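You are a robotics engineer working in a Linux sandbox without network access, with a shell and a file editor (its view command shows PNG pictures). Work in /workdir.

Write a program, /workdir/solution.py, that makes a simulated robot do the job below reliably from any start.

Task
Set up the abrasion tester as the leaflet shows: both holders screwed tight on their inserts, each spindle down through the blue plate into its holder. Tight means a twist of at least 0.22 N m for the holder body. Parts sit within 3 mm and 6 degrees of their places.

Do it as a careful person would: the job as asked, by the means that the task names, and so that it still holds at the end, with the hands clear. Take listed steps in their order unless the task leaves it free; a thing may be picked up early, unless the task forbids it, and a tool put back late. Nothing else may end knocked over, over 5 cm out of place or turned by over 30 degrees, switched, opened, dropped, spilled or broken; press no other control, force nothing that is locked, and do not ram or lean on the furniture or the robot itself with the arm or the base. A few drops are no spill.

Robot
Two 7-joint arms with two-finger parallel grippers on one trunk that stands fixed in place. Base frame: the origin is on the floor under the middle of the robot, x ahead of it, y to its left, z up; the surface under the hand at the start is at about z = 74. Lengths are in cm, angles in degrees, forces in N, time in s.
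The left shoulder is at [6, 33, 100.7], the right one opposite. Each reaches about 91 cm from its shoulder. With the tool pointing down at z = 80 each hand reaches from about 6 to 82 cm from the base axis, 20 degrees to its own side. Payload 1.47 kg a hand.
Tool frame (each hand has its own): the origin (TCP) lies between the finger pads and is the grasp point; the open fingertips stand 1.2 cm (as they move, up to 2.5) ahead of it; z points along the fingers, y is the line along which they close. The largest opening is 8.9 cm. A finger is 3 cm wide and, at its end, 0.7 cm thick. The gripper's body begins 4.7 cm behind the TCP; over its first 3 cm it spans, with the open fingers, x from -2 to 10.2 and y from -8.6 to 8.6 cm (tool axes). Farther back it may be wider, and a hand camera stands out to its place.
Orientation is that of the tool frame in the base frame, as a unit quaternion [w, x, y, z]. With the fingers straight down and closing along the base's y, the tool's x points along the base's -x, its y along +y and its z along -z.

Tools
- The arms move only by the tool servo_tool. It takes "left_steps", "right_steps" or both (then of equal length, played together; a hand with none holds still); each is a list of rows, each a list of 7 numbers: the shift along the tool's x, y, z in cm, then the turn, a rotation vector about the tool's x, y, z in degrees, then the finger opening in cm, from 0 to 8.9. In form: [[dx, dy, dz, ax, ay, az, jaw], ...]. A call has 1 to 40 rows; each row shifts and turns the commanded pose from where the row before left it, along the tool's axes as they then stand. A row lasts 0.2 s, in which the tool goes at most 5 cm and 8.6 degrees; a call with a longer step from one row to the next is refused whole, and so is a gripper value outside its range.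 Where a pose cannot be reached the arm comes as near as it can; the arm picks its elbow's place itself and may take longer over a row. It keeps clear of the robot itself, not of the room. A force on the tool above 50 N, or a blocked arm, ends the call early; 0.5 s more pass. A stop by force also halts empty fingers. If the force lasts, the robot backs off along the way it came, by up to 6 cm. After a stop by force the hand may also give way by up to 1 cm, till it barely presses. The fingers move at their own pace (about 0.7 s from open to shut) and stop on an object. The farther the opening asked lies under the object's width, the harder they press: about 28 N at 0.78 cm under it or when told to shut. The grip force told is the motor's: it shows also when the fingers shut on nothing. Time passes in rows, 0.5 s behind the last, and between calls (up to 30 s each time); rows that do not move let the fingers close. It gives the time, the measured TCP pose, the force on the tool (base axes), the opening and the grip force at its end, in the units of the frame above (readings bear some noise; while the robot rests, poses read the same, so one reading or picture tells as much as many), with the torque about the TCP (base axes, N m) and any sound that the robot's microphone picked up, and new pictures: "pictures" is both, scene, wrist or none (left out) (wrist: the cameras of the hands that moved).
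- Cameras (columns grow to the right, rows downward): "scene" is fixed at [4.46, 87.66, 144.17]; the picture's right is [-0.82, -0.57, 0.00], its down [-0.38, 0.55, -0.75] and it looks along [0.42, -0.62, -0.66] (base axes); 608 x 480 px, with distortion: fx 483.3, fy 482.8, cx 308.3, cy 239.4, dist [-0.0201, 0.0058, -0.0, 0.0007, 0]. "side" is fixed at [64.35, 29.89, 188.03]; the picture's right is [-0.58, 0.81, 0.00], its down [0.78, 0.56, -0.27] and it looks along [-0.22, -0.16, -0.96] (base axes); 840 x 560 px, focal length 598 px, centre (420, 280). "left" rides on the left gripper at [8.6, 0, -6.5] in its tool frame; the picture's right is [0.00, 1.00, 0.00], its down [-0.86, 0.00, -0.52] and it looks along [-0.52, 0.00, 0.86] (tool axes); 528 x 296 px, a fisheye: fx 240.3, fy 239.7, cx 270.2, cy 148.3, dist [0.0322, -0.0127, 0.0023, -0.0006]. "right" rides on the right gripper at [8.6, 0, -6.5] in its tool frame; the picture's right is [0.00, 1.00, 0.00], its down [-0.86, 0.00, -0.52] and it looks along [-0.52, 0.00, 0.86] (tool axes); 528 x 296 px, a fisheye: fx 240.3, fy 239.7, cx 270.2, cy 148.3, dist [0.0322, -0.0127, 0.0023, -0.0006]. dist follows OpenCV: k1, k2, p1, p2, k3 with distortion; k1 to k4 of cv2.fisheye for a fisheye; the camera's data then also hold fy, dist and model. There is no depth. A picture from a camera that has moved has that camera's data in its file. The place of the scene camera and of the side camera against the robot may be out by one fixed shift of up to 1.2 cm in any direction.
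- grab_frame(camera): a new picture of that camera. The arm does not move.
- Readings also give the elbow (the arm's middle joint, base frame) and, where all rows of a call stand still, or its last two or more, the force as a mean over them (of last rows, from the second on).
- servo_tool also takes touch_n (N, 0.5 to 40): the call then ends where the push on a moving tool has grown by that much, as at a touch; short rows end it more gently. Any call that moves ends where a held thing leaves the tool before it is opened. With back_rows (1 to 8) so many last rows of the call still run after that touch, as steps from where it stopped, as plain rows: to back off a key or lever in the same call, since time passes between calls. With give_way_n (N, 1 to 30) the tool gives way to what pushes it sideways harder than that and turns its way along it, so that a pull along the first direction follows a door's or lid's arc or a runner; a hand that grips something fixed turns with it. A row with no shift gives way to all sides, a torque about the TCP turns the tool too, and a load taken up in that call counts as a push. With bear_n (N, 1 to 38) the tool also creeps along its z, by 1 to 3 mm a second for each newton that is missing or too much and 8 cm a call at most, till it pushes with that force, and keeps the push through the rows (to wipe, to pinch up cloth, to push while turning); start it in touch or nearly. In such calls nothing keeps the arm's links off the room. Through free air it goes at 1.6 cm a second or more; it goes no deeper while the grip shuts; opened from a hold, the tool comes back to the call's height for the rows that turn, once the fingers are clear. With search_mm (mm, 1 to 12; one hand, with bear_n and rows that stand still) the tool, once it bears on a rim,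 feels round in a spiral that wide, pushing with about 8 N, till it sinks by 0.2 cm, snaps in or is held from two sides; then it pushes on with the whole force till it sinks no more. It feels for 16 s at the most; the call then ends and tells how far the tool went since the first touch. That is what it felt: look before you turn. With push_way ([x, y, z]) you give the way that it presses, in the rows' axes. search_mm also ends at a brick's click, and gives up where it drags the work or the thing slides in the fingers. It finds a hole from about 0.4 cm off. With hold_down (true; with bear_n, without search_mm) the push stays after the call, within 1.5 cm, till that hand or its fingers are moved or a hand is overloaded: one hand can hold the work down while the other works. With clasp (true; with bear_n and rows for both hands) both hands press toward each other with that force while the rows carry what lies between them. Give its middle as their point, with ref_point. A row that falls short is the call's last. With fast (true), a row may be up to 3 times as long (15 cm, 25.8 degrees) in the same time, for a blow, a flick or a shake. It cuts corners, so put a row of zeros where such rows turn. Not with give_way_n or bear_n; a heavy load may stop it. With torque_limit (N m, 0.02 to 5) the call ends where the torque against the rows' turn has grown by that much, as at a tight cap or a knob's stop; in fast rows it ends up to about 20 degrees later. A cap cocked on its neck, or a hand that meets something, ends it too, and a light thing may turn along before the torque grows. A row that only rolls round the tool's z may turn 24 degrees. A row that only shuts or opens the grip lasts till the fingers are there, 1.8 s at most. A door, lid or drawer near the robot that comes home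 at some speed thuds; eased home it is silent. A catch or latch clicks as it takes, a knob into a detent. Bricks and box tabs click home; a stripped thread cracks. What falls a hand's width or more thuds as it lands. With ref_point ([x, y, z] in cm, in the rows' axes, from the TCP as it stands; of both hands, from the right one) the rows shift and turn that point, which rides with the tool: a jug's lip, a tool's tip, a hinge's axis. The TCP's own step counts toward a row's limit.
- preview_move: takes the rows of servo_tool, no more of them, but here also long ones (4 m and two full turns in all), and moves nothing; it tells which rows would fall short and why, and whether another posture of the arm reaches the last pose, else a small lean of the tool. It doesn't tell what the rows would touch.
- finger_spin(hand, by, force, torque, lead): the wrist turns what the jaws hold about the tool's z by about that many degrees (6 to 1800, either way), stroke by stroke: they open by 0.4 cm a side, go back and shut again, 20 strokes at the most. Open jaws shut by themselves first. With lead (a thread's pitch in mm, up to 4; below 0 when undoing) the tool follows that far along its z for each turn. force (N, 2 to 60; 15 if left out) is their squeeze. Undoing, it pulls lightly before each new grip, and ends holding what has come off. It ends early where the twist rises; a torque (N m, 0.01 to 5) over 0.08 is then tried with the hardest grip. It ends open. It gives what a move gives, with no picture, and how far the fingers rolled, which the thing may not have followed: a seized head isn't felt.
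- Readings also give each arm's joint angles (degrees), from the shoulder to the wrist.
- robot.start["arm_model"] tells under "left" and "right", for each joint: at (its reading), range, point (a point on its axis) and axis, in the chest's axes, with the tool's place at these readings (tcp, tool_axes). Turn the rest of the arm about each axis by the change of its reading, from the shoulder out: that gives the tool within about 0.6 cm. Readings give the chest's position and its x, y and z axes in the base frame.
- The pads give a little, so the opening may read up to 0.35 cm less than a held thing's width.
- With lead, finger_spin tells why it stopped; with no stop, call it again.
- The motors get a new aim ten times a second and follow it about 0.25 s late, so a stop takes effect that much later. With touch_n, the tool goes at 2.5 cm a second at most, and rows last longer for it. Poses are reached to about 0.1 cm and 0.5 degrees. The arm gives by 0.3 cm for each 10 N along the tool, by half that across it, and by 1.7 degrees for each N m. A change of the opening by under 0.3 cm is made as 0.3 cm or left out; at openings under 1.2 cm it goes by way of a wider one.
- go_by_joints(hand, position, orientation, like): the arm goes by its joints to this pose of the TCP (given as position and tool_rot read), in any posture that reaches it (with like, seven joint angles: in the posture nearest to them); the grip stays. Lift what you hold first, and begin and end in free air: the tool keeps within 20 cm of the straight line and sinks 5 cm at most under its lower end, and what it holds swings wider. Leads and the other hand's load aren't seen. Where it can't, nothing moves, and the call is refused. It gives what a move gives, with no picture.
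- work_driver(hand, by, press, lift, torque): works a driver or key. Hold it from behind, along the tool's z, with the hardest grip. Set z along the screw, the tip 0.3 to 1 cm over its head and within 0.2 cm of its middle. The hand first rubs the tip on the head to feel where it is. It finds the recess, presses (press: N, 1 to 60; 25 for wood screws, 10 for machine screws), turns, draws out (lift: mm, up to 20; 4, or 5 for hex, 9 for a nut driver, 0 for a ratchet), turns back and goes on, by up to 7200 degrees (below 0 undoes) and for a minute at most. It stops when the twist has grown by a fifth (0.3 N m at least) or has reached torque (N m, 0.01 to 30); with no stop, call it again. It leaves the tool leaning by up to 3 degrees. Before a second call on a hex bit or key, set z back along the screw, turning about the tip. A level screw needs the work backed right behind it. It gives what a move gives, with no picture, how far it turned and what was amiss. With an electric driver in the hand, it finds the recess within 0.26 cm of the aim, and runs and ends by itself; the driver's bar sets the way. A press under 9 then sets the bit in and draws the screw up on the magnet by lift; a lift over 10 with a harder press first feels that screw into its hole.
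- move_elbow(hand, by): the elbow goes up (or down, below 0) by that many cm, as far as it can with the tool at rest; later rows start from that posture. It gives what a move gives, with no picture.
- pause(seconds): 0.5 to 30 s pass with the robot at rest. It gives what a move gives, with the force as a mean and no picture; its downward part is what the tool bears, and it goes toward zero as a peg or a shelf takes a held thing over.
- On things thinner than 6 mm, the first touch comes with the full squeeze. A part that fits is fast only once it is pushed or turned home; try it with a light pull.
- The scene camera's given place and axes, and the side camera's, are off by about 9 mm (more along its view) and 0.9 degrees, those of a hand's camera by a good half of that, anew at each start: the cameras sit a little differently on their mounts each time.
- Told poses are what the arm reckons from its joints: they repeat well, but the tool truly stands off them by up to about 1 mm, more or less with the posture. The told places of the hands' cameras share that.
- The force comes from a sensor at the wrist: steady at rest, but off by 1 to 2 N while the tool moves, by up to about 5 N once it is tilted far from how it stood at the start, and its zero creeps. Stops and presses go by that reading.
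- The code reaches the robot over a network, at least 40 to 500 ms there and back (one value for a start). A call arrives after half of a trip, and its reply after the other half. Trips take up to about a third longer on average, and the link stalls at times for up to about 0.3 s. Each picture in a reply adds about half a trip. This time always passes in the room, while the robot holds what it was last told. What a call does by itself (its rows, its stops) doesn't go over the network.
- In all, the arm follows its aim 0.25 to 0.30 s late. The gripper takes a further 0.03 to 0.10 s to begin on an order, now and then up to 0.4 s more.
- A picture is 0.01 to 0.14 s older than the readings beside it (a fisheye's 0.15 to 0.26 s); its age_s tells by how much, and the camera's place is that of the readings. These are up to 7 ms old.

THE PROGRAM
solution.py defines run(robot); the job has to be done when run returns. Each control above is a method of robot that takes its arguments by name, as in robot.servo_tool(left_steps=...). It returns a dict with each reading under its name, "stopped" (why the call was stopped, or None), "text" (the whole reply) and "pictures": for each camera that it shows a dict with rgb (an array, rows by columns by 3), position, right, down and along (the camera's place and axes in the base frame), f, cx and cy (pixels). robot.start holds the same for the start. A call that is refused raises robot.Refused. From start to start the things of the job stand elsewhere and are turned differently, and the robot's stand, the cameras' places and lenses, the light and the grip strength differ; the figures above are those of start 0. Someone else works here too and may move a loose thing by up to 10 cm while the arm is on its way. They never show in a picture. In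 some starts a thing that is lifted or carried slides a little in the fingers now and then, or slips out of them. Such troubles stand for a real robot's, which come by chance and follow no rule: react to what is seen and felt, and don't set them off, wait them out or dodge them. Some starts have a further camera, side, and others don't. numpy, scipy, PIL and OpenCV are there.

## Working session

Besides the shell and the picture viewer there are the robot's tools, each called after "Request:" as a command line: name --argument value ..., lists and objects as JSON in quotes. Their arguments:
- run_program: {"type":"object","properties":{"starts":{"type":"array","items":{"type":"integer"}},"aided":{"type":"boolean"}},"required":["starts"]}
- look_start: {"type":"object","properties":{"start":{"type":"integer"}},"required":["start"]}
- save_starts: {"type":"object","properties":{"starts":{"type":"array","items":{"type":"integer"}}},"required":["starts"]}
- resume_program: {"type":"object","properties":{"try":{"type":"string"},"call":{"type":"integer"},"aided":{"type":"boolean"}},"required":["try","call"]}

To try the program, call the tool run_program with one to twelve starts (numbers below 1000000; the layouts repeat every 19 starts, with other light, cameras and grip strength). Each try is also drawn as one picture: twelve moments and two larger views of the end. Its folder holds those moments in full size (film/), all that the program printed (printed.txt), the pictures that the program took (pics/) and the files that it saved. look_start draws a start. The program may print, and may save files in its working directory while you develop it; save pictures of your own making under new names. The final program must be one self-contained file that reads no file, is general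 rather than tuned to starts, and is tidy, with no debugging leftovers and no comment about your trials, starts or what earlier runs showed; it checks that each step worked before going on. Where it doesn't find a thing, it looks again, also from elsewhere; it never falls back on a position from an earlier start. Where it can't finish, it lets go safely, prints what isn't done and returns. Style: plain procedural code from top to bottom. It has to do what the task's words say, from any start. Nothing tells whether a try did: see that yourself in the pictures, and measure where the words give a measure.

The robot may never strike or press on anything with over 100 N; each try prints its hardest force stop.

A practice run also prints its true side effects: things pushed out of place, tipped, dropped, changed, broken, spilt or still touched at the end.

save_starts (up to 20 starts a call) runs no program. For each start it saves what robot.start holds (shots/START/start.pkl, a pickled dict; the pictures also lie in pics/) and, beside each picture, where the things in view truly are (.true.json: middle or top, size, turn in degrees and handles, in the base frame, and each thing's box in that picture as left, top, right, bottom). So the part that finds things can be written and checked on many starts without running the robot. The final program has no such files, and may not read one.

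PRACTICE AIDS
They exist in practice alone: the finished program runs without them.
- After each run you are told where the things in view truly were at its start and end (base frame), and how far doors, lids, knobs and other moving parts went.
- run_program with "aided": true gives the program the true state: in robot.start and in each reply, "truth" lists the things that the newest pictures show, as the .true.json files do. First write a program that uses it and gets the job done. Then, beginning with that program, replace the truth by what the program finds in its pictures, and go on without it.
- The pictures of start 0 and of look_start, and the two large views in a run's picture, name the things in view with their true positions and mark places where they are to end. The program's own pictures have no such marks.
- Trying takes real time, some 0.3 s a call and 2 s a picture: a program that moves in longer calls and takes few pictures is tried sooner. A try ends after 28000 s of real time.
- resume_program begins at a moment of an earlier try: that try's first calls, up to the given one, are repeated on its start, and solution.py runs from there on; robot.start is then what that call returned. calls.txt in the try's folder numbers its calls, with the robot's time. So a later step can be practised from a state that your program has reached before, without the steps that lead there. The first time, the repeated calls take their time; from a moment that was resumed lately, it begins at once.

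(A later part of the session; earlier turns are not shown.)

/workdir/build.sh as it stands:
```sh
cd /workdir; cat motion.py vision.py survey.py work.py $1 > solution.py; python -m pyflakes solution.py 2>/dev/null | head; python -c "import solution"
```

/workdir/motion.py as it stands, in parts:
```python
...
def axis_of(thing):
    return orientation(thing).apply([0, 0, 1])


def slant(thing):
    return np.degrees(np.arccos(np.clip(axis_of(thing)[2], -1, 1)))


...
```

Request:
run_program --starts '[96,97,98,99,100,101,102,103,104,105,106,107]' --aided true

```text
start 96: the program crashed; ended at 182 s after 68 calls; force stops 0; side effects: none; picture: runs/040_start96/film.png
truly, at the start (base frame, cm): abrasion tester base middle [60.0, 26.9, 79.4], turned -179.0 degrees; guide plate middle [73.5, 58.9, 75.6], turned -21.0 degrees; steel ball middle [70.6, 7.0, 74.9], turned -56.0 degrees; steel ball middle [78.2, 10.3, 74.9], turned 122.0 degrees; steel ball middle [66.1, 3.4, 74.9], turned -36.0 degrees; clamp ring middle [49.7, 45.3, 74.7], turned -82.0 degrees; specimen cup middle [81.0, -16.9, 74.7], turned -177.0 degrees; pressing insert middle [55.3, 12.1, 74.9], turned -176.0 degrees; spindle middle [73.5, -13.2, 79.4], turned -90.0 degrees; loading weight middle [47.8, 10.7, 75.3], turned -120.0 degrees; clamp ring middle [45.9, 68.8, 74.7], turned -44.0 degrees; specimen cup middle [51.8, -17.5, 74.7], turned 154.0 degrees; pressing insert middle [71.4, -24.7, 74.9], turned -46.0 degrees; spindle middle [73.5, -17.8, 79.4], turned -90.0 degrees; loading weight middle [65.0, -14.0, 75.3], turned 173.0 degrees; holder body middle [45.7, -6.3, 75.6], turned 3.0 degrees
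truly, at the end (base frame, cm): abrasion tester base middle [60.0, 26.9, 79.4], turned -179.0 degrees; guide plate middle [73.5, 58.9, 75.6], turned -21.0 degrees; steel ball middle [70.6, 7.0, 74.9], turned -56.0 degrees; steel ball middle [78.2, 10.3, 74.9], turned 122.0 degrees; steel ball middle [66.1, 3.4, 74.9], turned -36.0 degrees; clamp ring middle [49.7, 45.3, 74.7], turned -82.0 degrees; specimen cup middle [81.0, -16.9, 74.7], turned -177.0 degrees; pressing insert middle [55.3, 12.1, 74.9], turned -176.0 degrees; spindle middle [73.5, -13.2, 79.4], turned -90.0 degrees; loading weight middle [47.8, 10.7, 75.3], turned -120.0 degrees; clamp ring middle [45.9, 68.8, 74.7], turned -44.0 degrees; specimen cup middle [51.8, -17.5, 74.7], turned 154.0 degrees; pressing insert middle [71.4, -24.7, 74.9], turned -46.0 degrees; spindle middle [73.5, -17.8, 79.4], turned -90.0 degrees; loading weight middle [65.0, -14.0, 75.3], turned 173.0 degrees; holder body middle [45.7, -6.3, 75.6], turned 3.0 degrees
Traceback (most recent call last):
  File "solution.py", line 1632, in run
    do_step(*steps[0])
    ~~~~~~~^^^^^^^^^^^
  File "solution.py", line 1597, in do_step
    if not serve(thing, goal, grip):
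           ~~~~~^^^^^^^^^^^^^^^^^^^
  File "solution.py", line 1708, in g
    r = f(*a, **k)
  File "solution.py", line 1580, in serve
    pick(thing, grip)
    ~~~~^^^^^^^^^^^^^
  File "solution.py", line 1308, in pick
    stops = [position + 2.5 * axis_of(thing)] * (kind == "ring" and slant(thing) > 1) + [position]
            ~~~~~~~~~~~~~~~~~~~~~~~~~~~~~~~~~~^~~~~~~~~~~~~~~~~~~~~~~~~~~~~~~~~~~~~~~
TypeError: can't multiply sequence by non-int of type 'numpy.bool'

start 97: the program crashed; ended at 204 s after 83 calls; force stops 0; side effects: none; picture: runs/040_start97/film.png
truly, at the start (base frame, cm): abrasion tester base middle [43.7, 26.1, 79.4], turned -90.0 degrees; guide plate middle [56.3, 63.1, 75.6], turned -83.0 degrees; steel ball middle [63.2, 16.1, 74.9], turned -110.0 degrees; steel ball middle [66.8, 1.3, 74.9], turned -136.0 degrees; steel ball middle [65.2, -5.7, 74.9], turned 46.0 degrees; clamp ring middle [34.7, 53.0, 74.7], turned -108.0 degrees; specimen cup middle [28.8, 40.1, 74.7], turned 157.0 degrees; pressing insert middle [49.0, -7.6, 74.9], turned -38.0 degrees; spindle middle [58.5, -8.2, 79.4], turned -90.0 degrees; loading weight middle [59.1, 28.5, 75.3], turned -46.0 degrees; clamp ring middle [39.1, 70.5, 74.7], turned -93.0 degrees; specimen cup middle [28.3, 25.0, 74.7], turned -151.0 degrees; pressing insert middle [42.1, -6.7, 74.9], turned -162.0 degrees; spindle middle [58.5, -12.8, 79.4], turned -90.0 degrees; loading weight middle [32.3, -8.3, 75.3], turned -75.0 degrees; holder body middle [39.8, 2.7, 75.6], turned 121.0 degrees
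truly, at the end (base frame, cm): abrasion tester base middle [43.7, 26.1, 79.4], turned -90.0 degrees; guide plate middle [56.3, 63.1, 75.6], turned -83.0 degrees; steel ball middle [63.2, 16.1, 74.9], turned -110.0 degrees; steel ball middle [66.8, 1.3, 74.9], turned -136.0 degrees; steel ball middle [65.2, -5.7, 74.9], turned 46.0 degrees; clamp ring middle [34.7, 53.0, 74.7], turned -108.0 degrees; specimen cup middle [28.8, 40.1, 74.7], turned 157.0 degrees; pressing insert middle [49.0, -7.6, 74.9], turned -38.0 degrees; spindle middle [58.5, -8.2, 79.4], turned -90.0 degrees; loading weight middle [59.1, 28.5, 75.3], turned -46.0 degrees; clamp ring middle [41.9, 74.9, 74.7], turned -91.0 degrees; specimen cup middle [28.3, 25.0, 74.7], turned -151.0 degrees; pressing insert middle [42.1, -6.7, 74.9], turned -162.0 degrees; spindle middle [58.5, -12.8, 79.4], turned -90.0 degrees; loading weight middle [32.3, -8.3, 75.3], turned -75.0 degrees; holder body middle [39.8, 2.7, 75.6], turned 121.0 degrees
Traceback (most recent call last):
  File "solution.py", line 1632, in run
    do_step(*steps[0])
    ~~~~~~~^^^^^^^^^^^
  File "solution.py", line 1597, in do_step
    if not serve(thing, goal, grip):
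           ~~~~~^^^^^^^^^^^^^^^^^^^
  File "solution.py", line 1708, in g
    r = f(*a, **k)
  File "solution.py", line 1580, in serve
    pick(thing, grip)
    ~~~~^^^^^^^^^^^^^
  File "solution.py", line 1308, in pick
    stops = [position + 2.5 * axis_of(thing)] * (kind == "ring" and slant(thing) > 1) + [position]
            ~~~~~~~~~~~~~~~~~~~~~~~~~~~~~~~~~~^~~~~~~~~~~~~~~~~~~~~~~~~~~~~~~~~~~~~~~
TypeError: can't multiply sequence by non-int of type 'numpy.bool'

start 98: the program crashed; ended at 172 s after 65 calls; force stops 0; side effects: none; picture: runs/040_start98/film.png
truly, at the start (base frame, cm): abrasion tester base middle [56.0, 12.2, 79.4], turned -88.0 degrees; guide plate middle [71.8, 51.3, 75.6], turned 75.0 degrees; steel ball middle [59.1, -17.9, 74.9], turned 165.0 degrees; steel ball middle [45.3, -26.9, 74.9], turned 178.0 degrees; steel ball middle [74.8, 14.9, 74.9], turned 101.0 degrees; clamp ring middle [49.6, 36.4, 74.7], turned -92.0 degrees; specimen cup middle [50.0, -13.9, 74.7], turned 89.0 degrees; pressing insert middle [51.0, -27.3, 74.9], turned -65.0 degrees; spindle middle [72.2, -25.7, 79.4], turned -97.0 degrees; loading weight middle [75.9, -39.5, 75.3], turned -21.0 degrees; clamp ring middle [46.9, 59.3, 74.7], turned 75.0 degrees; specimen cup middle [59.6, -23.3, 74.7], turned -82.0 degrees; pressing insert middle [73.4, 6.8, 74.9], turned -136.0 degrees; spindle middle [71.6, -30.3, 79.4], turned -97.0 degrees; loading weight middle [67.1, -38.5, 75.3], turned 46.0 degrees; holder body middle [40.4, 4.4, 75.6], turned -80.0 degrees
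truly, at the end (base frame, cm): abrasion tester base middle [56.0, 12.2, 79.4], turned -88.0 degrees; guide plate middle [71.8, 51.3, 75.6], turned 75.0 degrees; steel ball middle [59.1, -17.9, 74.9], turned 165.0 degrees; steel ball middle [45.3, -26.9, 74.9], turned 178.0 degrees; steel ball middle [74.8, 14.9, 74.9], turned 101.0 degrees; clamp ring middle [49.6, 36.4, 74.7], turned -92.0 degrees; specimen cup middle [50.0, -13.9, 74.7], turned 89.0 degrees; pressing insert middle [51.0, -27.3, 74.9], turned -65.0 degrees; spindle middle [72.2, -25.7, 79.4], turned -97.0 degrees; loading weight middle [75.9, -39.5, 75.3], turned -21.0 degrees; clamp ring middle [46.9, 59.3, 74.7], turned 75.0 degrees; specimen cup middle [59.6, -23.3, 74.7], turned -82.0 degrees; pressing insert middle [73.4, 6.8, 74.9], turned -136.0 degrees; spindle middle [71.6, -30.3, 79.4], turned -97.0 degrees; loading weight middle [67.1, -38.5, 75.3], turned 46.0 degrees; holder body middle [40.4, 4.4, 75.6], turned -80.0 degrees
Traceback (most recent call last):
  File "solution.py", line 1632, in run
    do_step(*steps[0])
    ~~~~~~~^^^^^^^^^^^
  File "solution.py", line 1597, in do_step
    if not serve(thing, goal, grip):
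           ~~~~~^^^^^^^^^^^^^^^^^^^
  File "solution.py", line 1708, in g
    r = f(*a, **k)
  File "solution.py", line 1580, in serve
    pick(thing, grip)
    ~~~~^^^^^^^^^^^^^
  File "solution.py", line 1308, in pick
    stops = [position + 2.5 * axis_of(thing)] * (kind == "ring" and slant(thing) > 1) + [position]
            ~~~~~~~~~~~~~~~~~~~~~~~~~~~~~~~~~~^~~~~~~~~~~~~~~~~~~~~~~~~~~~~~~~~~~~~~~
TypeError: can't multiply sequence by non-int of type 'numpy.bool'

start 99: the program crashed; ended at 166 s after 68 calls; force stops 0; side effects: none; picture: runs/040_start99/film.png
truly, at the start (base frame, cm): abrasion tester base middle [53.0, 22.0, 79.4], turned -90.0 degrees; guide plate middle [64.7, 61.6, 75.6], turned -97.0 degrees; steel ball middle [54.3, -11.4, 74.9], turned 78.0 degrees; steel ball middle [64.9, -11.7, 74.9], turned 80.0 degrees; steel ball middle [48.1, -26.4, 74.9], turned -138.0 degrees; clamp ring middle [47.0, 50.4, 74.7], turned -100.0 degrees; specimen cup middle [42.3, 0.5, 74.7], turned 43.0 degrees; pressing insert middle [43.8, -15.5, 74.9], turned -64.0 degrees; spindle middle [76.2, -13.3, 79.4], turned -92.0 degrees; loading weight middle [51.0, -3.3, 75.3], turned 72.0 degrees; clamp ring middle [43.6, 68.6, 74.7], turned 92.0 degrees; specimen cup middle [42.0, -26.9, 74.7], turned 9.0 degrees; pressing insert middle [38.6, 9.8, 74.9], turned -15.0 degrees; spindle middle [76.0, -17.9, 79.4], turned -92.0 degrees; loading weight middle [59.4, -0.3, 75.3], turned -34.0 degrees; holder body middle [67.9, -19.1, 75.6], turned 172.0 degrees
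truly, at the end (base frame, cm): abrasion tester base middle [53.0, 22.0, 79.4], turned -90.0 degrees; guide plate middle [64.7, 61.6, 75.6], turned -97.0 degrees; steel ball middle [54.3, -11.4, 74.9], turned 78.0 degrees; steel ball middle [64.9, -11.7, 74.9], turned 80.0 degrees; steel ball middle [48.1, -26.4, 74.9], turned -138.0 degrees; clamp ring middle [47.0, 50.4, 74.7], turned -100.0 degrees; specimen cup middle [42.3, 0.5, 74.7], turned 43.0 degrees; pressing insert middle [43.8, -15.5, 74.9], turned -64.0 degrees; spindle middle [76.2, -13.3, 79.4], turned -92.0 degrees; loading weight middle [51.0, -3.3, 75.3], turned 72.0 degrees; clamp ring middle [43.6, 68.6, 74.7], turned 92.0 degrees; specimen cup middle [42.0, -26.9, 74.7], turned 9.0 degrees; pressing insert middle [38.6, 9.8, 74.9], turned -15.0 degrees; spindle middle [76.0, -17.9, 79.4], turned -92.0 degrees; loading weight middle [59.4, -0.3, 75.3], turned -34.0 degrees; holder body middle [67.9, -19.1, 75.6], turned 172.0 degrees
Traceback (most recent call last):
  File "solution.py", line 1632, in run
    do_step(*steps[0])
    ~~~~~~~^^^^^^^^^^^
  File "solution.py", line 1597, in do_step
    if not serve(thing, goal, grip):
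           ~~~~~^^^^^^^^^^^^^^^^^^^
  File "solution.py", line 1708, in g
    r = f(*a, **k)
  File "solution.py", line 1580, in serve
    pick(thing, grip)
    ~~~~^^^^^^^^^^^^^
  File "solution.py", line 1308, in pick
    stops = [position + 2.5 * axis_of(thing)] * (kind == "ring" and slant(thing) > 1) + [position]
            ~~~~~~~~~~~~~~~~~~~~~~~~~~~~~~~~~~^~~~~~~~~~~~~~~~~~~~~~~~~~~~~~~~~~~~~~~
TypeError: can't multiply sequence by non-int of type 'numpy.bool'

start 100: the program crashed; ended at 188 s after 64 calls; force stops 0; side effects: none; picture: runs/040_start100/film.png
truly, at the start (base frame, cm): abrasion tester base middle [54.2, 12.9, 79.4], turned -87.0 degrees; guide plate middle [71.2, 53.8, 75.6], turned 93.0 degrees; steel ball middle [69.9, -6.7, 74.9], turned 158.0 degrees; steel ball middle [70.2, 4.1, 74.9], turned -51.0 degrees; steel ball middle [38.8, -17.3, 74.9], turned -151.0 degrees; clamp ring middle [54.2, 40.2, 74.7], turned -89.0 degrees; specimen cup middle [44.2, -22.0, 74.7], turned -87.0 degrees; pressing insert middle [39.0, 19.7, 74.9], turned 12.0 degrees; spindle middle [61.0, -23.7, 79.4], turned -86.0 degrees; loading weight middle [51.3, -14.7, 75.3], turned -91.0 degrees; clamp ring middle [52.8, 57.4, 74.7], turned 34.0 degrees; specimen cup middle [39.1, -0.7, 74.7], turned -137.0 degrees; pressing insert middle [75.6, -17.2, 74.9], turned 143.0 degrees; spindle middle [61.4, -28.3, 79.4], turned -86.0 degrees; loading weight middle [87.5, -20.9, 75.3], turned -63.0 degrees; holder body middle [39.7, -32.3, 75.6], turned 151.0 degrees
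truly, at the end (base frame, cm): abrasion tester base middle [54.2, 12.9, 79.4], turned -87.0 degrees; guide plate middle [71.2, 53.8, 75.6], turned 93.0 degrees; steel ball middle [69.9, -6.7, 74.9], turned 158.0 degrees; steel ball middle [70.2, 4.1, 74.9], turned -51.0 degrees; steel ball middle [38.8, -17.3, 74.9], turned -151.0 degrees; clamp ring middle [54.2, 40.2, 74.7], turned -89.0 degrees; specimen cup middle [44.2, -22.0, 74.7], turned -87.0 degrees; pressing insert middle [39.0, 19.7, 74.9], turned 12.0 degrees; spindle middle [61.0, -23.7, 79.4], turned -86.0 degrees; loading weight middle [51.3, -14.7, 75.3], turned -91.0 degrees; clamp ring middle [52.8, 57.4, 74.7], turned 34.0 degrees; specimen cup middle [39.1, -0.7, 74.7], turned -137.0 degrees; pressing insert middle [75.6, -17.2, 74.9], turned 143.0 degrees; spindle middle [61.4, -28.3, 79.4], turned -86.0 degrees; loading weight middle [87.5, -20.9, 75.3], turned -63.0 degrees; holder body middle [39.7, -32.3, 75.6], turned 151.0 degrees
Traceback (most recent call last):
  File "solution.py", line 1632, in run
    do_step(*steps[0])
    ~~~~~~~^^^^^^^^^^^
  File "solution.py", line 1597, in do_step
    if not serve(thing, goal, grip):
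           ~~~~~^^^^^^^^^^^^^^^^^^^
  File "solution.py", line 1708, in g
    r = f(*a, **k)
  File "solution.py", line 1580, in serve
    pick(thing, grip)
    ~~~~^^^^^^^^^^^^^
  File "solution.py", line 1308, in pick
    stops = [position + 2.5 * axis_of(thing)] * (kind == "ring" and slant(thing) > 1) + [position]
            ~~~~~~~~~~~~~~~~~~~~~~~~~~~~~~~~~~^~~~~~~~~~~~~~~~~~~~~~~~~~~~~~~~~~~~~~~
TypeError: can't multiply sequence by non-int of type 'numpy.bool'

start 101: the program crashed; ended at 198 s after 73 calls; force stops 0; side effects: none; picture: runs/040_start101/film.png
truly, at the start (base frame, cm): abrasion tester base middle [45.1, 23.0, 79.4], turned -85.0 degrees; guide plate middle [69.2, 59.8, 75.6], turned 41.0 degrees; steel ball middle [28.4, 3.8, 74.9], turned -42.0 degrees; steel ball middle [54.4, -5.1, 75.5], turned -108.0 degrees; steel ball middle [30.2, -28.5, 74.9], turned -25.0 degrees; clamp ring middle [36.3, 50.9, 74.7], turned 170.0 degrees; specimen cup middle [32.2, -2.3, 74.7], turned 117.0 degrees; pressing insert middle [45.4, -9.0, 74.9], turned 151.0 degrees; spindle middle [55.7, -10.5, 79.4], turned -94.0 degrees; loading weight middle [28.1, 12.1, 75.3], turned -129.0 degrees; clamp ring middle [31.6, 69.3, 74.7], turned -10.0 degrees; specimen cup middle [41.8, 1.1, 74.7], turned 1.0 degrees; pressing insert middle [26.0, -17.5, 74.9], turned 143.0 degrees; spindle middle [55.4, -15.1, 79.4], turned -94.0 degrees; loading weight middle [35.4, -13.0, 75.3], turned -90.0 degrees; holder body middle [44.6, -23.0, 75.6], turned 80.0 degrees
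truly, at the end (base frame, cm): abrasion tester base middle [45.1, 23.0, 79.4], turned -85.0 degrees; guide plate middle [69.2, 59.8, 75.6], turned 41.0 degrees; steel ball middle [28.4, 3.8, 74.9], turned -42.0 degrees; steel ball middle [54.4, -5.1, 75.5], turned -108.0 degrees; steel ball middle [30.2, -28.5, 74.9], turned -25.0 degrees; clamp ring middle [36.3, 50.9, 74.7], turned 170.0 degrees; specimen cup middle [32.2, -2.3, 74.7], turned 117.0 degrees; pressing insert middle [45.4, -9.0, 74.9], turned 151.0 degrees; spindle middle [55.7, -10.5, 79.4], turned -94.0 degrees; loading weight middle [28.1, 12.1, 75.3], turned -129.0 degrees; clamp ring middle [31.6, 69.3, 74.7], turned -10.0 degrees; specimen cup middle [41.8, 1.1, 74.7], turned 1.0 degrees; pressing insert middle [26.0, -17.5, 74.9], turned 143.0 degrees; spindle middle [55.4, -15.1, 79.4], turned -94.0 degrees; loading weight middle [35.4, -13.0, 75.3], turned -90.0 degrees; holder body middle [44.6, -23.0, 75.6], turned 80.0 degrees
Traceback (most recent call last):
  File "solution.py", line 1632, in run
    do_step(*steps[0])
    ~~~~~~~^^^^^^^^^^^
  File "solution.py", line 1597, in do_step
    if not serve(thing, goal, grip):
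           ~~~~~^^^^^^^^^^^^^^^^^^^
  File "solution.py", line 1708, in g
    r = f(*a, **k)
  File "solution.py", line 1580, in serve
    pick(thing, grip)
    ~~~~^^^^^^^^^^^^^
  File "solution.py", line 1308, in pick
    stops = [position + 2.5 * axis_of(thing)] * (kind == "ring" and slant(thing) > 1) + [position]
            ~~~~~~~~~~~~~~~~~~~~~~~~~~~~~~~~~~^~~~~~~~~~~~~~~~~~~~~~~~~~~~~~~~~~~~~~~
TypeError: can't multiply sequence by non-int of type 'numpy.bool'

start 102: the program crashed; ended at 180 s after 62 calls; force stops 0; side effects: none; picture: runs/040_start102/film.png
truly, at the start (base frame, cm): abrasion tester base middle [49.1, 12.0, 79.4], turned 175.0 degrees; guide plate middle [67.1, 49.2, 75.6], turned 160.0 degrees; steel ball middle [39.1, -6.2, 74.9], turned -117.0 degrees; steel ball middle [38.6, -11.4, 74.9], turned 83.0 degrees; steel ball middle [34.5, -18.7, 74.9], turned 108.0 degrees; clamp ring middle [43.5, 35.5, 74.7], turned -4.0 degrees; specimen cup middle [48.6, -19.7, 74.7], turned 39.0 degrees; pressing insert middle [49.2, -38.5, 74.9], turned -98.0 degrees; spindle middle [63.9, -16.9, 79.4], turned -98.0 degrees; loading weight middle [81.9, -18.6, 75.3], turned 139.0 degrees; clamp ring middle [38.9, 56.6, 74.7], turned -91.0 degrees; specimen cup middle [54.1, -5.3, 74.7], turned 137.0 degrees; pressing insert middle [35.6, -35.1, 74.9], turned 173.0 degrees; spindle middle [63.3, -21.5, 79.4], turned -98.0 degrees; loading weight middle [49.7, -28.5, 75.3], turned -117.0 degrees; holder body middle [36.4, -25.3, 75.6], turned 77.0 degrees
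truly, at the end (base frame, cm): abrasion tester base middle [49.1, 12.0, 79.4], turned 175.0 degrees; guide plate middle [67.1, 49.2, 75.6], turned 160.0 degrees; steel ball middle [39.1, -6.2, 74.9], turned -117.0 degrees; steel ball middle [38.6, -11.4, 74.9], turned 83.0 degrees; steel ball middle [34.5, -18.7, 74.9], turned 108.0 degrees; clamp ring middle [43.5, 35.5, 74.7], turned -4.0 degrees; specimen cup middle [48.6, -19.7, 74.7], turned 39.0 degrees; pressing insert middle [49.2, -38.5, 74.9], turned -98.0 degrees; spindle middle [63.9, -16.9, 79.4], turned -98.0 degrees; loading weight middle [81.9, -18.6, 75.3], turned 139.0 degrees; clamp ring middle [38.9, 56.6, 74.7], turned -91.0 degrees; specimen cup middle [54.1, -5.3, 74.7], turned 137.0 degrees; pressing insert middle [35.6, -35.1, 74.9], turned 173.0 degrees; spindle middle [63.3, -21.5, 79.4], turned -98.0 degrees; loading weight middle [49.7, -28.5, 75.3], turned -117.0 degrees; holder body middle [36.4, -25.3, 75.6], turned 77.0 degrees
Traceback (most recent call last):
  File "solution.py", line 1632, in run
    do_step(*steps[0])
    ~~~~~~~^^^^^^^^^^^
  File "solution.py", line 1597, in do_step
    if not serve(thing, goal, grip):
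           ~~~~~^^^^^^^^^^^^^^^^^^^
  File "solution.py", line 1708, in g
    r = f(*a, **k)
  File "solution.py", line 1580, in serve
    pick(thing, grip)
    ~~~~^^^^^^^^^^^^^
  File "solution.py", line 1308, in pick
    stops = [position + 2.5 * axis_of(thing)] * (kind == "ring" and slant(thing) > 1) + [position]
            ~~~~~~~~~~~~~~~~~~~~~~~~~~~~~~~~~~^~~~~~~~~~~~~~~~~~~~~~~~~~~~~~~~~~~~~~~
TypeError: can't multiply sequence by non-int of type 'numpy.bool'

start 103: the program crashed; ended at 174 s after 71 calls; force stops 0; side effects: none; picture: runs/040_start103/film.png
truly, at the start (base frame, cm): abrasion tester base middle [43.0, 12.0, 79.4], turned -90.0 degrees; guide plate middle [62.2, 48.9, 75.6], turned 179.0 degrees; steel ball middle [62.0, 8.2, 74.9], turned 44.0 degrees; steel ball middle [27.6, -17.0, 74.9], turned -174.0 degrees; steel ball middle [46.7, -20.9, 74.9], turned -89.0 degrees; clamp ring middle [35.1, 41.0, 74.7], turned 85.0 degrees; specimen cup middle [28.3, 22.7, 74.7], turned 94.0 degrees; pressing insert middle [28.6, 3.4, 74.9], turned -34.0 degrees; spindle middle [58.5, -23.2, 79.4], turned -90.0 degrees; loading weight middle [37.2, -9.9, 75.3], turned -66.0 degrees; clamp ring middle [37.3, 60.0, 74.7], turned 152.0 degrees; specimen cup middle [58.7, 0.2, 74.7], turned 129.0 degrees; pressing insert middle [40.4, -21.8, 74.9], turned 93.0 degrees; spindle middle [58.5, -27.8, 79.4], turned -90.0 degrees; loading weight middle [33.6, -17.9, 75.3], turned 170.0 degrees; holder body middle [48.1, -29.6, 75.6], turned -24.0 degrees
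truly, at the end (base frame, cm): abrasion tester base middle [43.0, 12.0, 79.4], turned -90.0 degrees; guide plate middle [62.2, 48.9, 75.6], turned 179.0 degrees; steel ball middle [62.0, 8.2, 74.9], turned 44.0 degrees; steel ball middle [27.6, -17.0, 74.9], turned -174.0 degrees; steel ball middle [46.7, -20.9, 74.9], turned -89.0 degrees; clamp ring middle [35.1, 41.0, 74.7], turned 85.0 degrees; specimen cup middle [28.3, 22.7, 74.7], turned 94.0 degrees; pressing insert middle [28.6, 3.4, 74.9], turned -34.0 degrees; spindle middle [58.5, -23.2, 79.4], turned -90.0 degrees; loading weight middle [37.2, -9.9, 75.3], turned -66.0 degrees; clamp ring middle [37.3, 60.0, 74.7], turned 152.0 degrees; specimen cup middle [58.7, 0.2, 74.7], turned 129.0 degrees; pressing insert middle [40.4, -21.8, 74.9], turned 93.0 degrees; spindle middle [58.5, -27.8, 79.4], turned -90.0 degrees; loading weight middle [33.6, -17.9, 75.3], turned 170.0 degrees; holder body middle [48.1, -29.6, 75.6], turned -24.0 degrees
Traceback (most recent call last):
  File "solution.py", line 1632, in run
    do_step(*steps[0])
    ~~~~~~~^^^^^^^^^^^
  File "solution.py", line 1597, in do_step
    if not serve(thing, goal, grip):
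           ~~~~~^^^^^^^^^^^^^^^^^^^
  File "solution.py", line 1708, in g
    r = f(*a, **k)
  File "solution.py", line 1580, in serve
    pick(thing, grip)
    ~~~~^^^^^^^^^^^^^
  File "solution.py", line 1308, in pick
    stops = [position + 2.5 * axis_of(thing)] * (kind == "ring" and slant(thing) > 1) + [position]
            ~~~~~~~~~~~~~~~~~~~~~~~~~~~~~~~~~~^~~~~~~~~~~~~~~~~~~~~~~~~~~~~~~~~~~~~~~
TypeError: can't multiply sequence by non-int of type 'numpy.bool'

start 104: the program crashed; ended at 207 s after 72 calls; force stops 0; side effects: none; picture: runs/040_start104/film.png
truly, at the start (base frame, cm): abrasion tester base middle [36.3, 26.7, 79.4], turned -88.0 degrees; guide plate middle [52.1, 62.8, 75.6], turned -87.0 degrees; steel ball middle [52.6, 25.7, 74.9], turned 68.0 degrees; steel ball middle [23.8, -1.4, 74.9], turned -116.0 degrees; steel ball middle [23.4, 4.0, 74.9], turned -65.0 degrees; clamp ring middle [33.7, 51.7, 74.7], turned -96.0 degrees; specimen cup middle [24.0, -12.1, 74.7], turned -179.0 degrees; pressing insert middle [22.1, 24.8, 74.9], turned -12.0 degrees; spindle middle [52.6, -8.6, 79.4], turned -92.0 degrees; loading weight middle [32.9, -5.4, 75.3], turned -144.0 degrees; clamp ring middle [33.7, 72.8, 74.7], turned 163.0 degrees; specimen cup middle [35.3, -25.5, 74.7], turned 61.0 degrees; pressing insert middle [60.6, -4.9, 74.9], turned -24.0 degrees; spindle middle [52.5, -13.2, 79.4], turned -92.0 degrees; loading weight middle [45.1, -21.7, 75.3], turned -27.0 degrees; holder body middle [42.3, 3.6, 75.6], turned 104.0 degrees
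truly, at the end (base frame, cm): abrasion tester base middle [36.3, 26.7, 79.4], turned -88.0 degrees; guide plate middle [52.1, 62.8, 75.6], turned -87.0 degrees; steel ball middle [52.6, 25.7, 74.9], turned 68.0 degrees; steel ball middle [23.8, -1.4, 74.9], turned -116.0 degrees; steel ball middle [23.4, 4.0, 74.9], turned -65.0 degrees; clamp ring middle [33.7, 51.7, 74.7], turned -96.0 degrees; specimen cup middle [24.0, -12.1, 74.7], turned -179.0 degrees; pressing insert middle [22.1, 24.8, 74.9], turned -12.0 degrees; spindle middle [52.6, -8.6, 79.4], turned -92.0 degrees; loading weight middle [32.9, -5.4, 75.3], turned -144.0 degrees; clamp ring middle [33.7, 72.8, 74.7], turned 163.0 degrees; specimen cup middle [35.3, -25.5, 74.7], turned 61.0 degrees; pressing insert middle [60.6, -4.9, 74.9], turned -24.0 degrees; spindle middle [52.5, -13.2, 79.4], turned -92.0 degrees; loading weight middle [45.1, -21.7, 75.3], turned -27.0 degrees; holder body middle [42.3, 3.6, 75.6], turned 104.0 degrees
Traceback (most recent call last):
  File "solution.py", line 1632, in run
    do_step(*steps[0])
    ~~~~~~~^^^^^^^^^^^
  File "solution.py", line 1597, in do_step
    if not serve(thing, goal, grip):
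           ~~~~~^^^^^^^^^^^^^^^^^^^
  File "solution.py", line 1708, in g
    r = f(*a, **k)
  File "solution.py", line 1580, in serve
    pick(thing, grip)
    ~~~~^^^^^^^^^^^^^
  File "solution.py", line 1308, in pick
    stops = [position + 2.5 * axis_of(thing)] * (kind == "ring" and slant(thing) > 1) + [position]
            ~~~~~~~~~~~~~~~~~~~~~~~~~~~~~~~~~~^~~~~~~~~~~~~~~~~~~~~~~~~~~~~~~~~~~~~~~
TypeError: can't multiply sequence by non-int of type 'numpy.bool'

start 105: the program crashed; ended at 174 s after 69 calls; force stops 0; side effects: none; picture: runs/040_start105/film.png
truly, at the start (base frame, cm): abrasion tester base middle [53.0, 17.0, 79.4], turned -90.0 degrees; guide plate middle [72.5, 58.5, 75.6], turned -157.0 degrees; steel ball middle [70.0, -4.3, 75.5], turned -98.0 degrees; steel ball middle [78.0, -23.8, 74.9], turned -131.0 degrees; steel ball middle [57.3, -25.4, 74.9], turned -166.0 degrees; clamp ring middle [44.4, 44.8, 74.7], turned -148.0 degrees; specimen cup middle [68.4, 21.1, 74.7], turned -43.0 degrees; pressing insert middle [38.5, 3.0, 74.9], turned 9.0 degrees; spindle middle [68.4, -14.0, 79.4], turned -89.0 degrees; loading weight middle [37.7, 15.5, 75.3], turned -71.0 degrees; clamp ring middle [46.2, 63.7, 74.7], turned -4.0 degrees; specimen cup middle [65.5, -31.7, 74.7], turned 170.0 degrees; pressing insert middle [57.9, -8.6, 74.9], turned 130.0 degrees; spindle middle [68.4, -18.6, 79.4], turned -89.0 degrees; loading weight middle [55.5, -31.0, 75.3], turned -179.0 degrees; holder body middle [47.4, -29.5, 75.6], turned -46.0 degrees
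truly, at the end (base frame, cm): abrasion tester base middle [53.0, 17.0, 79.4], turned -90.0 degrees; guide plate middle [72.5, 58.5, 75.6], turned -157.0 degrees; steel ball middle [70.0, -4.3, 75.5], turned -98.0 degrees; steel ball middle [78.0, -23.8, 74.9], turned -131.0 degrees; steel ball middle [57.3, -25.4, 74.9], turned -166.0 degrees; clamp ring middle [44.4, 44.8, 74.7], turned -148.0 degrees; specimen cup middle [68.4, 21.1, 74.7], turned -43.0 degrees; pressing insert middle [38.5, 3.0, 74.9], turned 9.0 degrees; spindle middle [68.4, -14.0, 79.4], turned -89.0 degrees; loading weight middle [37.7, 15.5, 75.3], turned -71.0 degrees; clamp ring middle [46.2, 63.7, 74.7], turned -4.0 degrees; specimen cup middle [65.5, -31.7, 74.7], turned 170.0 degrees; pressing insert middle [57.9, -8.6, 74.9], turned 130.0 degrees; spindle middle [68.4, -18.6, 79.4], turned -89.0 degrees; loading weight middle [55.5, -31.0, 75.3], turned -179.0 degrees; holder body middle [47.4, -29.5, 75.6], turned -46.0 degrees
Traceback (most recent call last):
  File "solution.py", line 1632, in run
    do_step(*steps[0])
    ~~~~~~~^^^^^^^^^^^
  File "solution.py", line 1597, in do_step
    if not serve(thing, goal, grip):
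           ~~~~~^^^^^^^^^^^^^^^^^^^
  File "solution.py", line 1708, in g
    r = f(*a, **k)
  File "solution.py", line 1580, in serve
    pick(thing, grip)
    ~~~~^^^^^^^^^^^^^
  File "solution.py", line 1308, in pick
    stops = [position + 2.5 * axis_of(thing)] * (kind == "ring" and slant(thing) > 1) + [position]
            ~~~~~~~~~~~~~~~~~~~~~~~~~~~~~~~~~~^~~~~~~~~~~~~~~~~~~~~~~~~~~~~~~~~~~~~~~
TypeError: can't multiply sequence by non-int of type 'numpy.bool'

start 106: the program crashed; ended at 174 s after 68 calls; force stops 0; side effects: none; picture: runs/040_start106/film.png
truly, at the start (base frame, cm): abrasion tester base middle [43.5, 23.2, 79.4], turned -93.0 degrees; guide plate middle [57.3, 60.2, 75.6], turned -58.0 degrees; steel ball middle [57.7, 7.9, 74.9], turned 43.0 degrees; steel ball middle [48.7, 3.0, 74.9], turned 145.0 degrees; steel ball middle [33.9, 3.3, 74.9], turned -37.0 degrees; clamp ring middle [33.7, 50.1, 74.7], turned -92.0 degrees; specimen cup middle [27.6, 14.4, 74.7], turned 62.0 degrees; pressing insert middle [27.6, -7.5, 74.9], turned 92.0 degrees; spindle middle [58.5, -13.2, 79.4], turned -90.0 degrees; loading weight middle [48.2, -4.7, 75.3], turned 14.0 degrees; clamp ring middle [32.7, 70.7, 74.7], turned 10.0 degrees; specimen cup middle [32.2, -27.3, 74.7], turned -2.0 degrees; pressing insert middle [36.9, -3.4, 74.9], turned -96.0 degrees; spindle middle [58.5, -17.8, 79.4], turned -90.0 degrees; loading weight middle [50.4, -21.5, 75.3], turned -22.0 degrees; holder body middle [35.5, -17.2, 75.6], turned -150.0 degrees
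truly, at the end (base frame, cm): abrasion tester base middle [43.5, 23.2, 79.4], turned -93.0 degrees; guide plate middle [57.3, 60.2, 75.6], turned -58.0 degrees; steel ball middle [57.7, 7.9, 74.9], turned 43.0 degrees; steel ball middle [48.7, 3.0, 74.9], turned 145.0 degrees; steel ball middle [33.9, 3.3, 74.9], turned -37.0 degrees; clamp ring middle [33.7, 50.1, 74.7], turned -92.0 degrees; specimen cup middle [27.6, 14.4, 74.7], turned 62.0 degrees; pressing insert middle [27.6, -7.5, 74.9], turned 92.0 degrees; spindle middle [58.5, -13.2, 79.4], turned -90.0 degrees; loading weight middle [48.2, -4.7, 75.3], turned 14.0 degrees; clamp ring middle [32.7, 70.7, 74.7], turned 10.0 degrees; specimen cup middle [32.2, -27.3, 74.7], turned -2.0 degrees; pressing insert middle [36.9, -3.4, 74.9], turned -96.0 degrees; spindle middle [58.5, -17.8, 79.4], turned -90.0 degrees; loading weight middle [50.4, -21.5, 75.3], turned -22.0 degrees; holder body middle [35.5, -17.2, 75.6], turned -150.0 degrees
Traceback (most recent call last):
  File "solution.py", line 1632, in run
    do_step(*steps[0])
    ~~~~~~~^^^^^^^^^^^
  File "solution.py", line 1597, in do_step
    if not serve(thing, goal, grip):
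           ~~~~~^^^^^^^^^^^^^^^^^^^
  File "solution.py", line 1708, in g
    r = f(*a, **k)
  File "solution.py", line 1580, in serve
    pick(thing, grip)
    ~~~~^^^^^^^^^^^^^
  File "solution.py", line 1308, in pick
    stops = [position + 2.5 * axis_of(thing)] * (kind == "ring" and slant(thing) > 1) + [position]
            ~~~~~~~~~~~~~~~~~~~~~~~~~~~~~~~~~~^~~~~~~~~~~~~~~~~~~~~~~~~~~~~~~~~~~~~~~
TypeError: can't multiply sequence by non-int of type 'numpy.bool'

start 107: the program crashed; ended at 160 s after 62 calls; force stops 0; side effects: none; picture: runs/040_start107/film.png
truly, at the start (base frame, cm): abrasion tester base middle [58.0, 27.0, 79.4], turned -90.0 degrees; guide plate middle [76.6, 57.3, 75.6], turned 0.0 degrees; steel ball middle [77.8, 13.5, 74.9], turned -126.0 degrees; steel ball middle [46.6, -5.5, 74.9], turned 162.0 degrees; steel ball middle [81.7, -11.1, 74.9], turned -37.0 degrees; clamp ring middle [54.0, 55.5, 74.7], turned -84.0 degrees; specimen cup middle [46.0, 4.9, 74.7], turned 83.0 degrees; pressing insert middle [51.7, -2.6, 74.9], turned -13.0 degrees; spindle middle [74.7, -6.5, 79.4], turned -92.0 degrees; loading weight middle [63.3, 2.8, 75.3], turned -25.0 degrees; clamp ring middle [55.6, 75.6, 74.7], turned 126.0 degrees; specimen cup middle [73.0, 25.3, 74.7], turned 44.0 degrees; pressing insert middle [43.8, 11.9, 74.9], turned -158.0 degrees; spindle middle [74.6, -11.1, 79.4], turned -92.0 degrees; loading weight middle [66.0, -7.5, 75.3], turned -100.0 degrees; holder body middle [64.9, -21.3, 75.6], turned -13.0 degrees
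truly, at the end (base frame, cm): abrasion tester base middle [58.0, 27.0, 79.4], turned -90.0 degrees; guide plate middle [76.6, 57.3, 75.6], turned 0.0 degrees; steel ball middle [77.8, 13.5, 74.9], turned -126.0 degrees; steel ball middle [46.6, -5.5, 74.9], turned 162.0 degrees; steel ball middle [81.7, -11.1, 74.9], turned -37.0 degrees; clamp ring middle [54.0, 55.5, 74.7], turned -84.0 degrees; specimen cup middle [46.0, 4.9, 74.7], turned 83.0 degrees; pressing insert middle [51.7, -2.6, 74.9], turned -13.0 degrees; spindle middle [74.7, -6.5, 79.4], turned -92.0 degrees; loading weight middle [63.3, 2.8, 75.3], turned -25.0 degrees; clamp ring middle [55.6, 75.6, 74.7], turned 126.0 degrees; specimen cup middle [73.0, 25.3, 74.7], turned 44.0 degrees; pressing insert middle [43.8, 11.9, 74.9], turned -158.0 degrees; spindle middle [74.6, -11.1, 79.4], turned -92.0 degrees; loading weight middle [66.0, -7.5, 75.3], turned -100.0 degrees; holder body middle [64.9, -21.3, 75.6], turned -13.0 degrees
Traceback (most recent call last):
  File "solution.py", line 1632, in run
    do_step(*steps[0])
    ~~~~~~~^^^^^^^^^^^
  File "solution.py", line 1597, in do_step
    if not serve(thing, goal, grip):
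           ~~~~~^^^^^^^^^^^^^^^^^^^
  File "solution.py", line 1708, in g
    r = f(*a, **k)
  File "solution.py", line 1580, in serve
    pick(thing, grip)
    ~~~~^^^^^^^^^^^^^
  File "solution.py", line 1308, in pick
    stops = [position + 2.5 * axis_of(thing)] * (kind == "ring" and slant(thing) > 1) + [position]
            ~~~~~~~~~~~~~~~~~~~~~~~~~~~~~~~~~~^~~~~~~~~~~~~~~~~~~~~~~~~~~~~~~~~~~~~~~
TypeError: can't multiply sequence by non-int of type 'numpy.bool'
```

```bash
cd /workdir && python - <<'E'
def sub(f,a,b):
    s=open(f).read(); assert s.count(a)==1,(f,a,s.count(a)); open(f,'w').write(s.replace(a,b))
sub('work.py','''    stops = [position + 2.5 * axis_of(thing)] * (kind == "ring" and slant(thing) > 1) + [position]
''','''    stops = [position + 2.5 * axis_of(thing), position] if kind == "ring" and slant(thing) > 1 else [position]
''')
E
sh build.sh
```

```text
(no output)
```

Request:
run_program --starts '[108]'

```text
start 108: the program ran to its end; ended at 1424 s after 610 calls; force stops 0; side effects: none; picture: runs/041_start108/film.png
truly, at the start (base frame, cm): abrasion tester base middle [45.2, 28.2, 79.4], turned -10.0 degrees; guide plate middle [62.9, 60.3, 75.6], turned 5.0 degrees; steel ball middle [74.9, -4.6, 74.9], turned -139.0 degrees; steel ball middle [66.3, 0.3, 74.9], turned 32.0 degrees; steel ball middle [27.2, -6.6, 74.9], turned 101.0 degrees; clamp ring middle [34.2, 55.2, 74.7], turned 82.0 degrees; specimen cup middle [33.4, 8.1, 74.7], turned -146.0 degrees; pressing insert middle [36.6, -0.7, 74.9], turned -107.0 degrees; spindle middle [58.5, -8.2, 79.4], turned -90.0 degrees; loading weight middle [49.7, 7.7, 75.3], turned 38.0 degrees; clamp ring middle [39.6, 74.3, 74.7], turned 13.0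 degrees; specimen cup middle [36.5, -7.6, 74.7], turned 171.0 degrees; pressing insert middle [43.0, -1.0, 74.9], turned -169.0 degrees; spindle middle [58.5, -12.8, 79.4], turned -90.0 degrees; loading weight middle [46.9, -21.8, 75.3], turned 75.0 degrees; holder body middle [35.5, -19.4, 75.6], turned 169.0 degrees
truly, at the end (base frame, cm): abrasion tester base middle [45.2, 28.2, 79.4], turned -10.0 degrees; guide plate middle [45.4, 29.1, 85.2], turned -9.0 degrees; steel ball middle [44.6, 24.3, 82.6], turned -99.0 degrees; steel ball middle [35.1, 35.7, 82.6], turned -14.0 degrees; steel ball middle [57.3, 32.0, 82.6], turned 161.0 degrees; clamp ring middle [52.5, 24.9, 78.1], turned 22.0 degrees; specimen cup middle [52.6, 24.9, 79.5], turned -2.0 degrees; pressing insert middle [37.1, 27.5, 80.0], turned -7.0 degrees; spindle middle [52.7, 25.0, 86.5], turned -60.0 degrees; loading weight middle [37.2, 27.5, 89.2], turned 58.0 degrees; clamp ring middle [37.2, 27.6, 78.1], turned 4.0 degrees; specimen cup middle [37.2, 27.6, 79.5], turned -149.0 degrees; pressing insert middle [52.6, 25.0, 80.0], turned -73.0 degrees; spindle middle [37.2, 27.5, 86.5], turned 20.0 degrees; loading weight middle [52.7, 25.0, 89.2], turned 115.0 degrees; holder body middle [52.6, 24.9, 81.2], turned -85.0 degrees
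```

```bash
cd /workdir && cp solution.py old/clean041.py && sh build.sh aided.py
```

```text
(no output)
```

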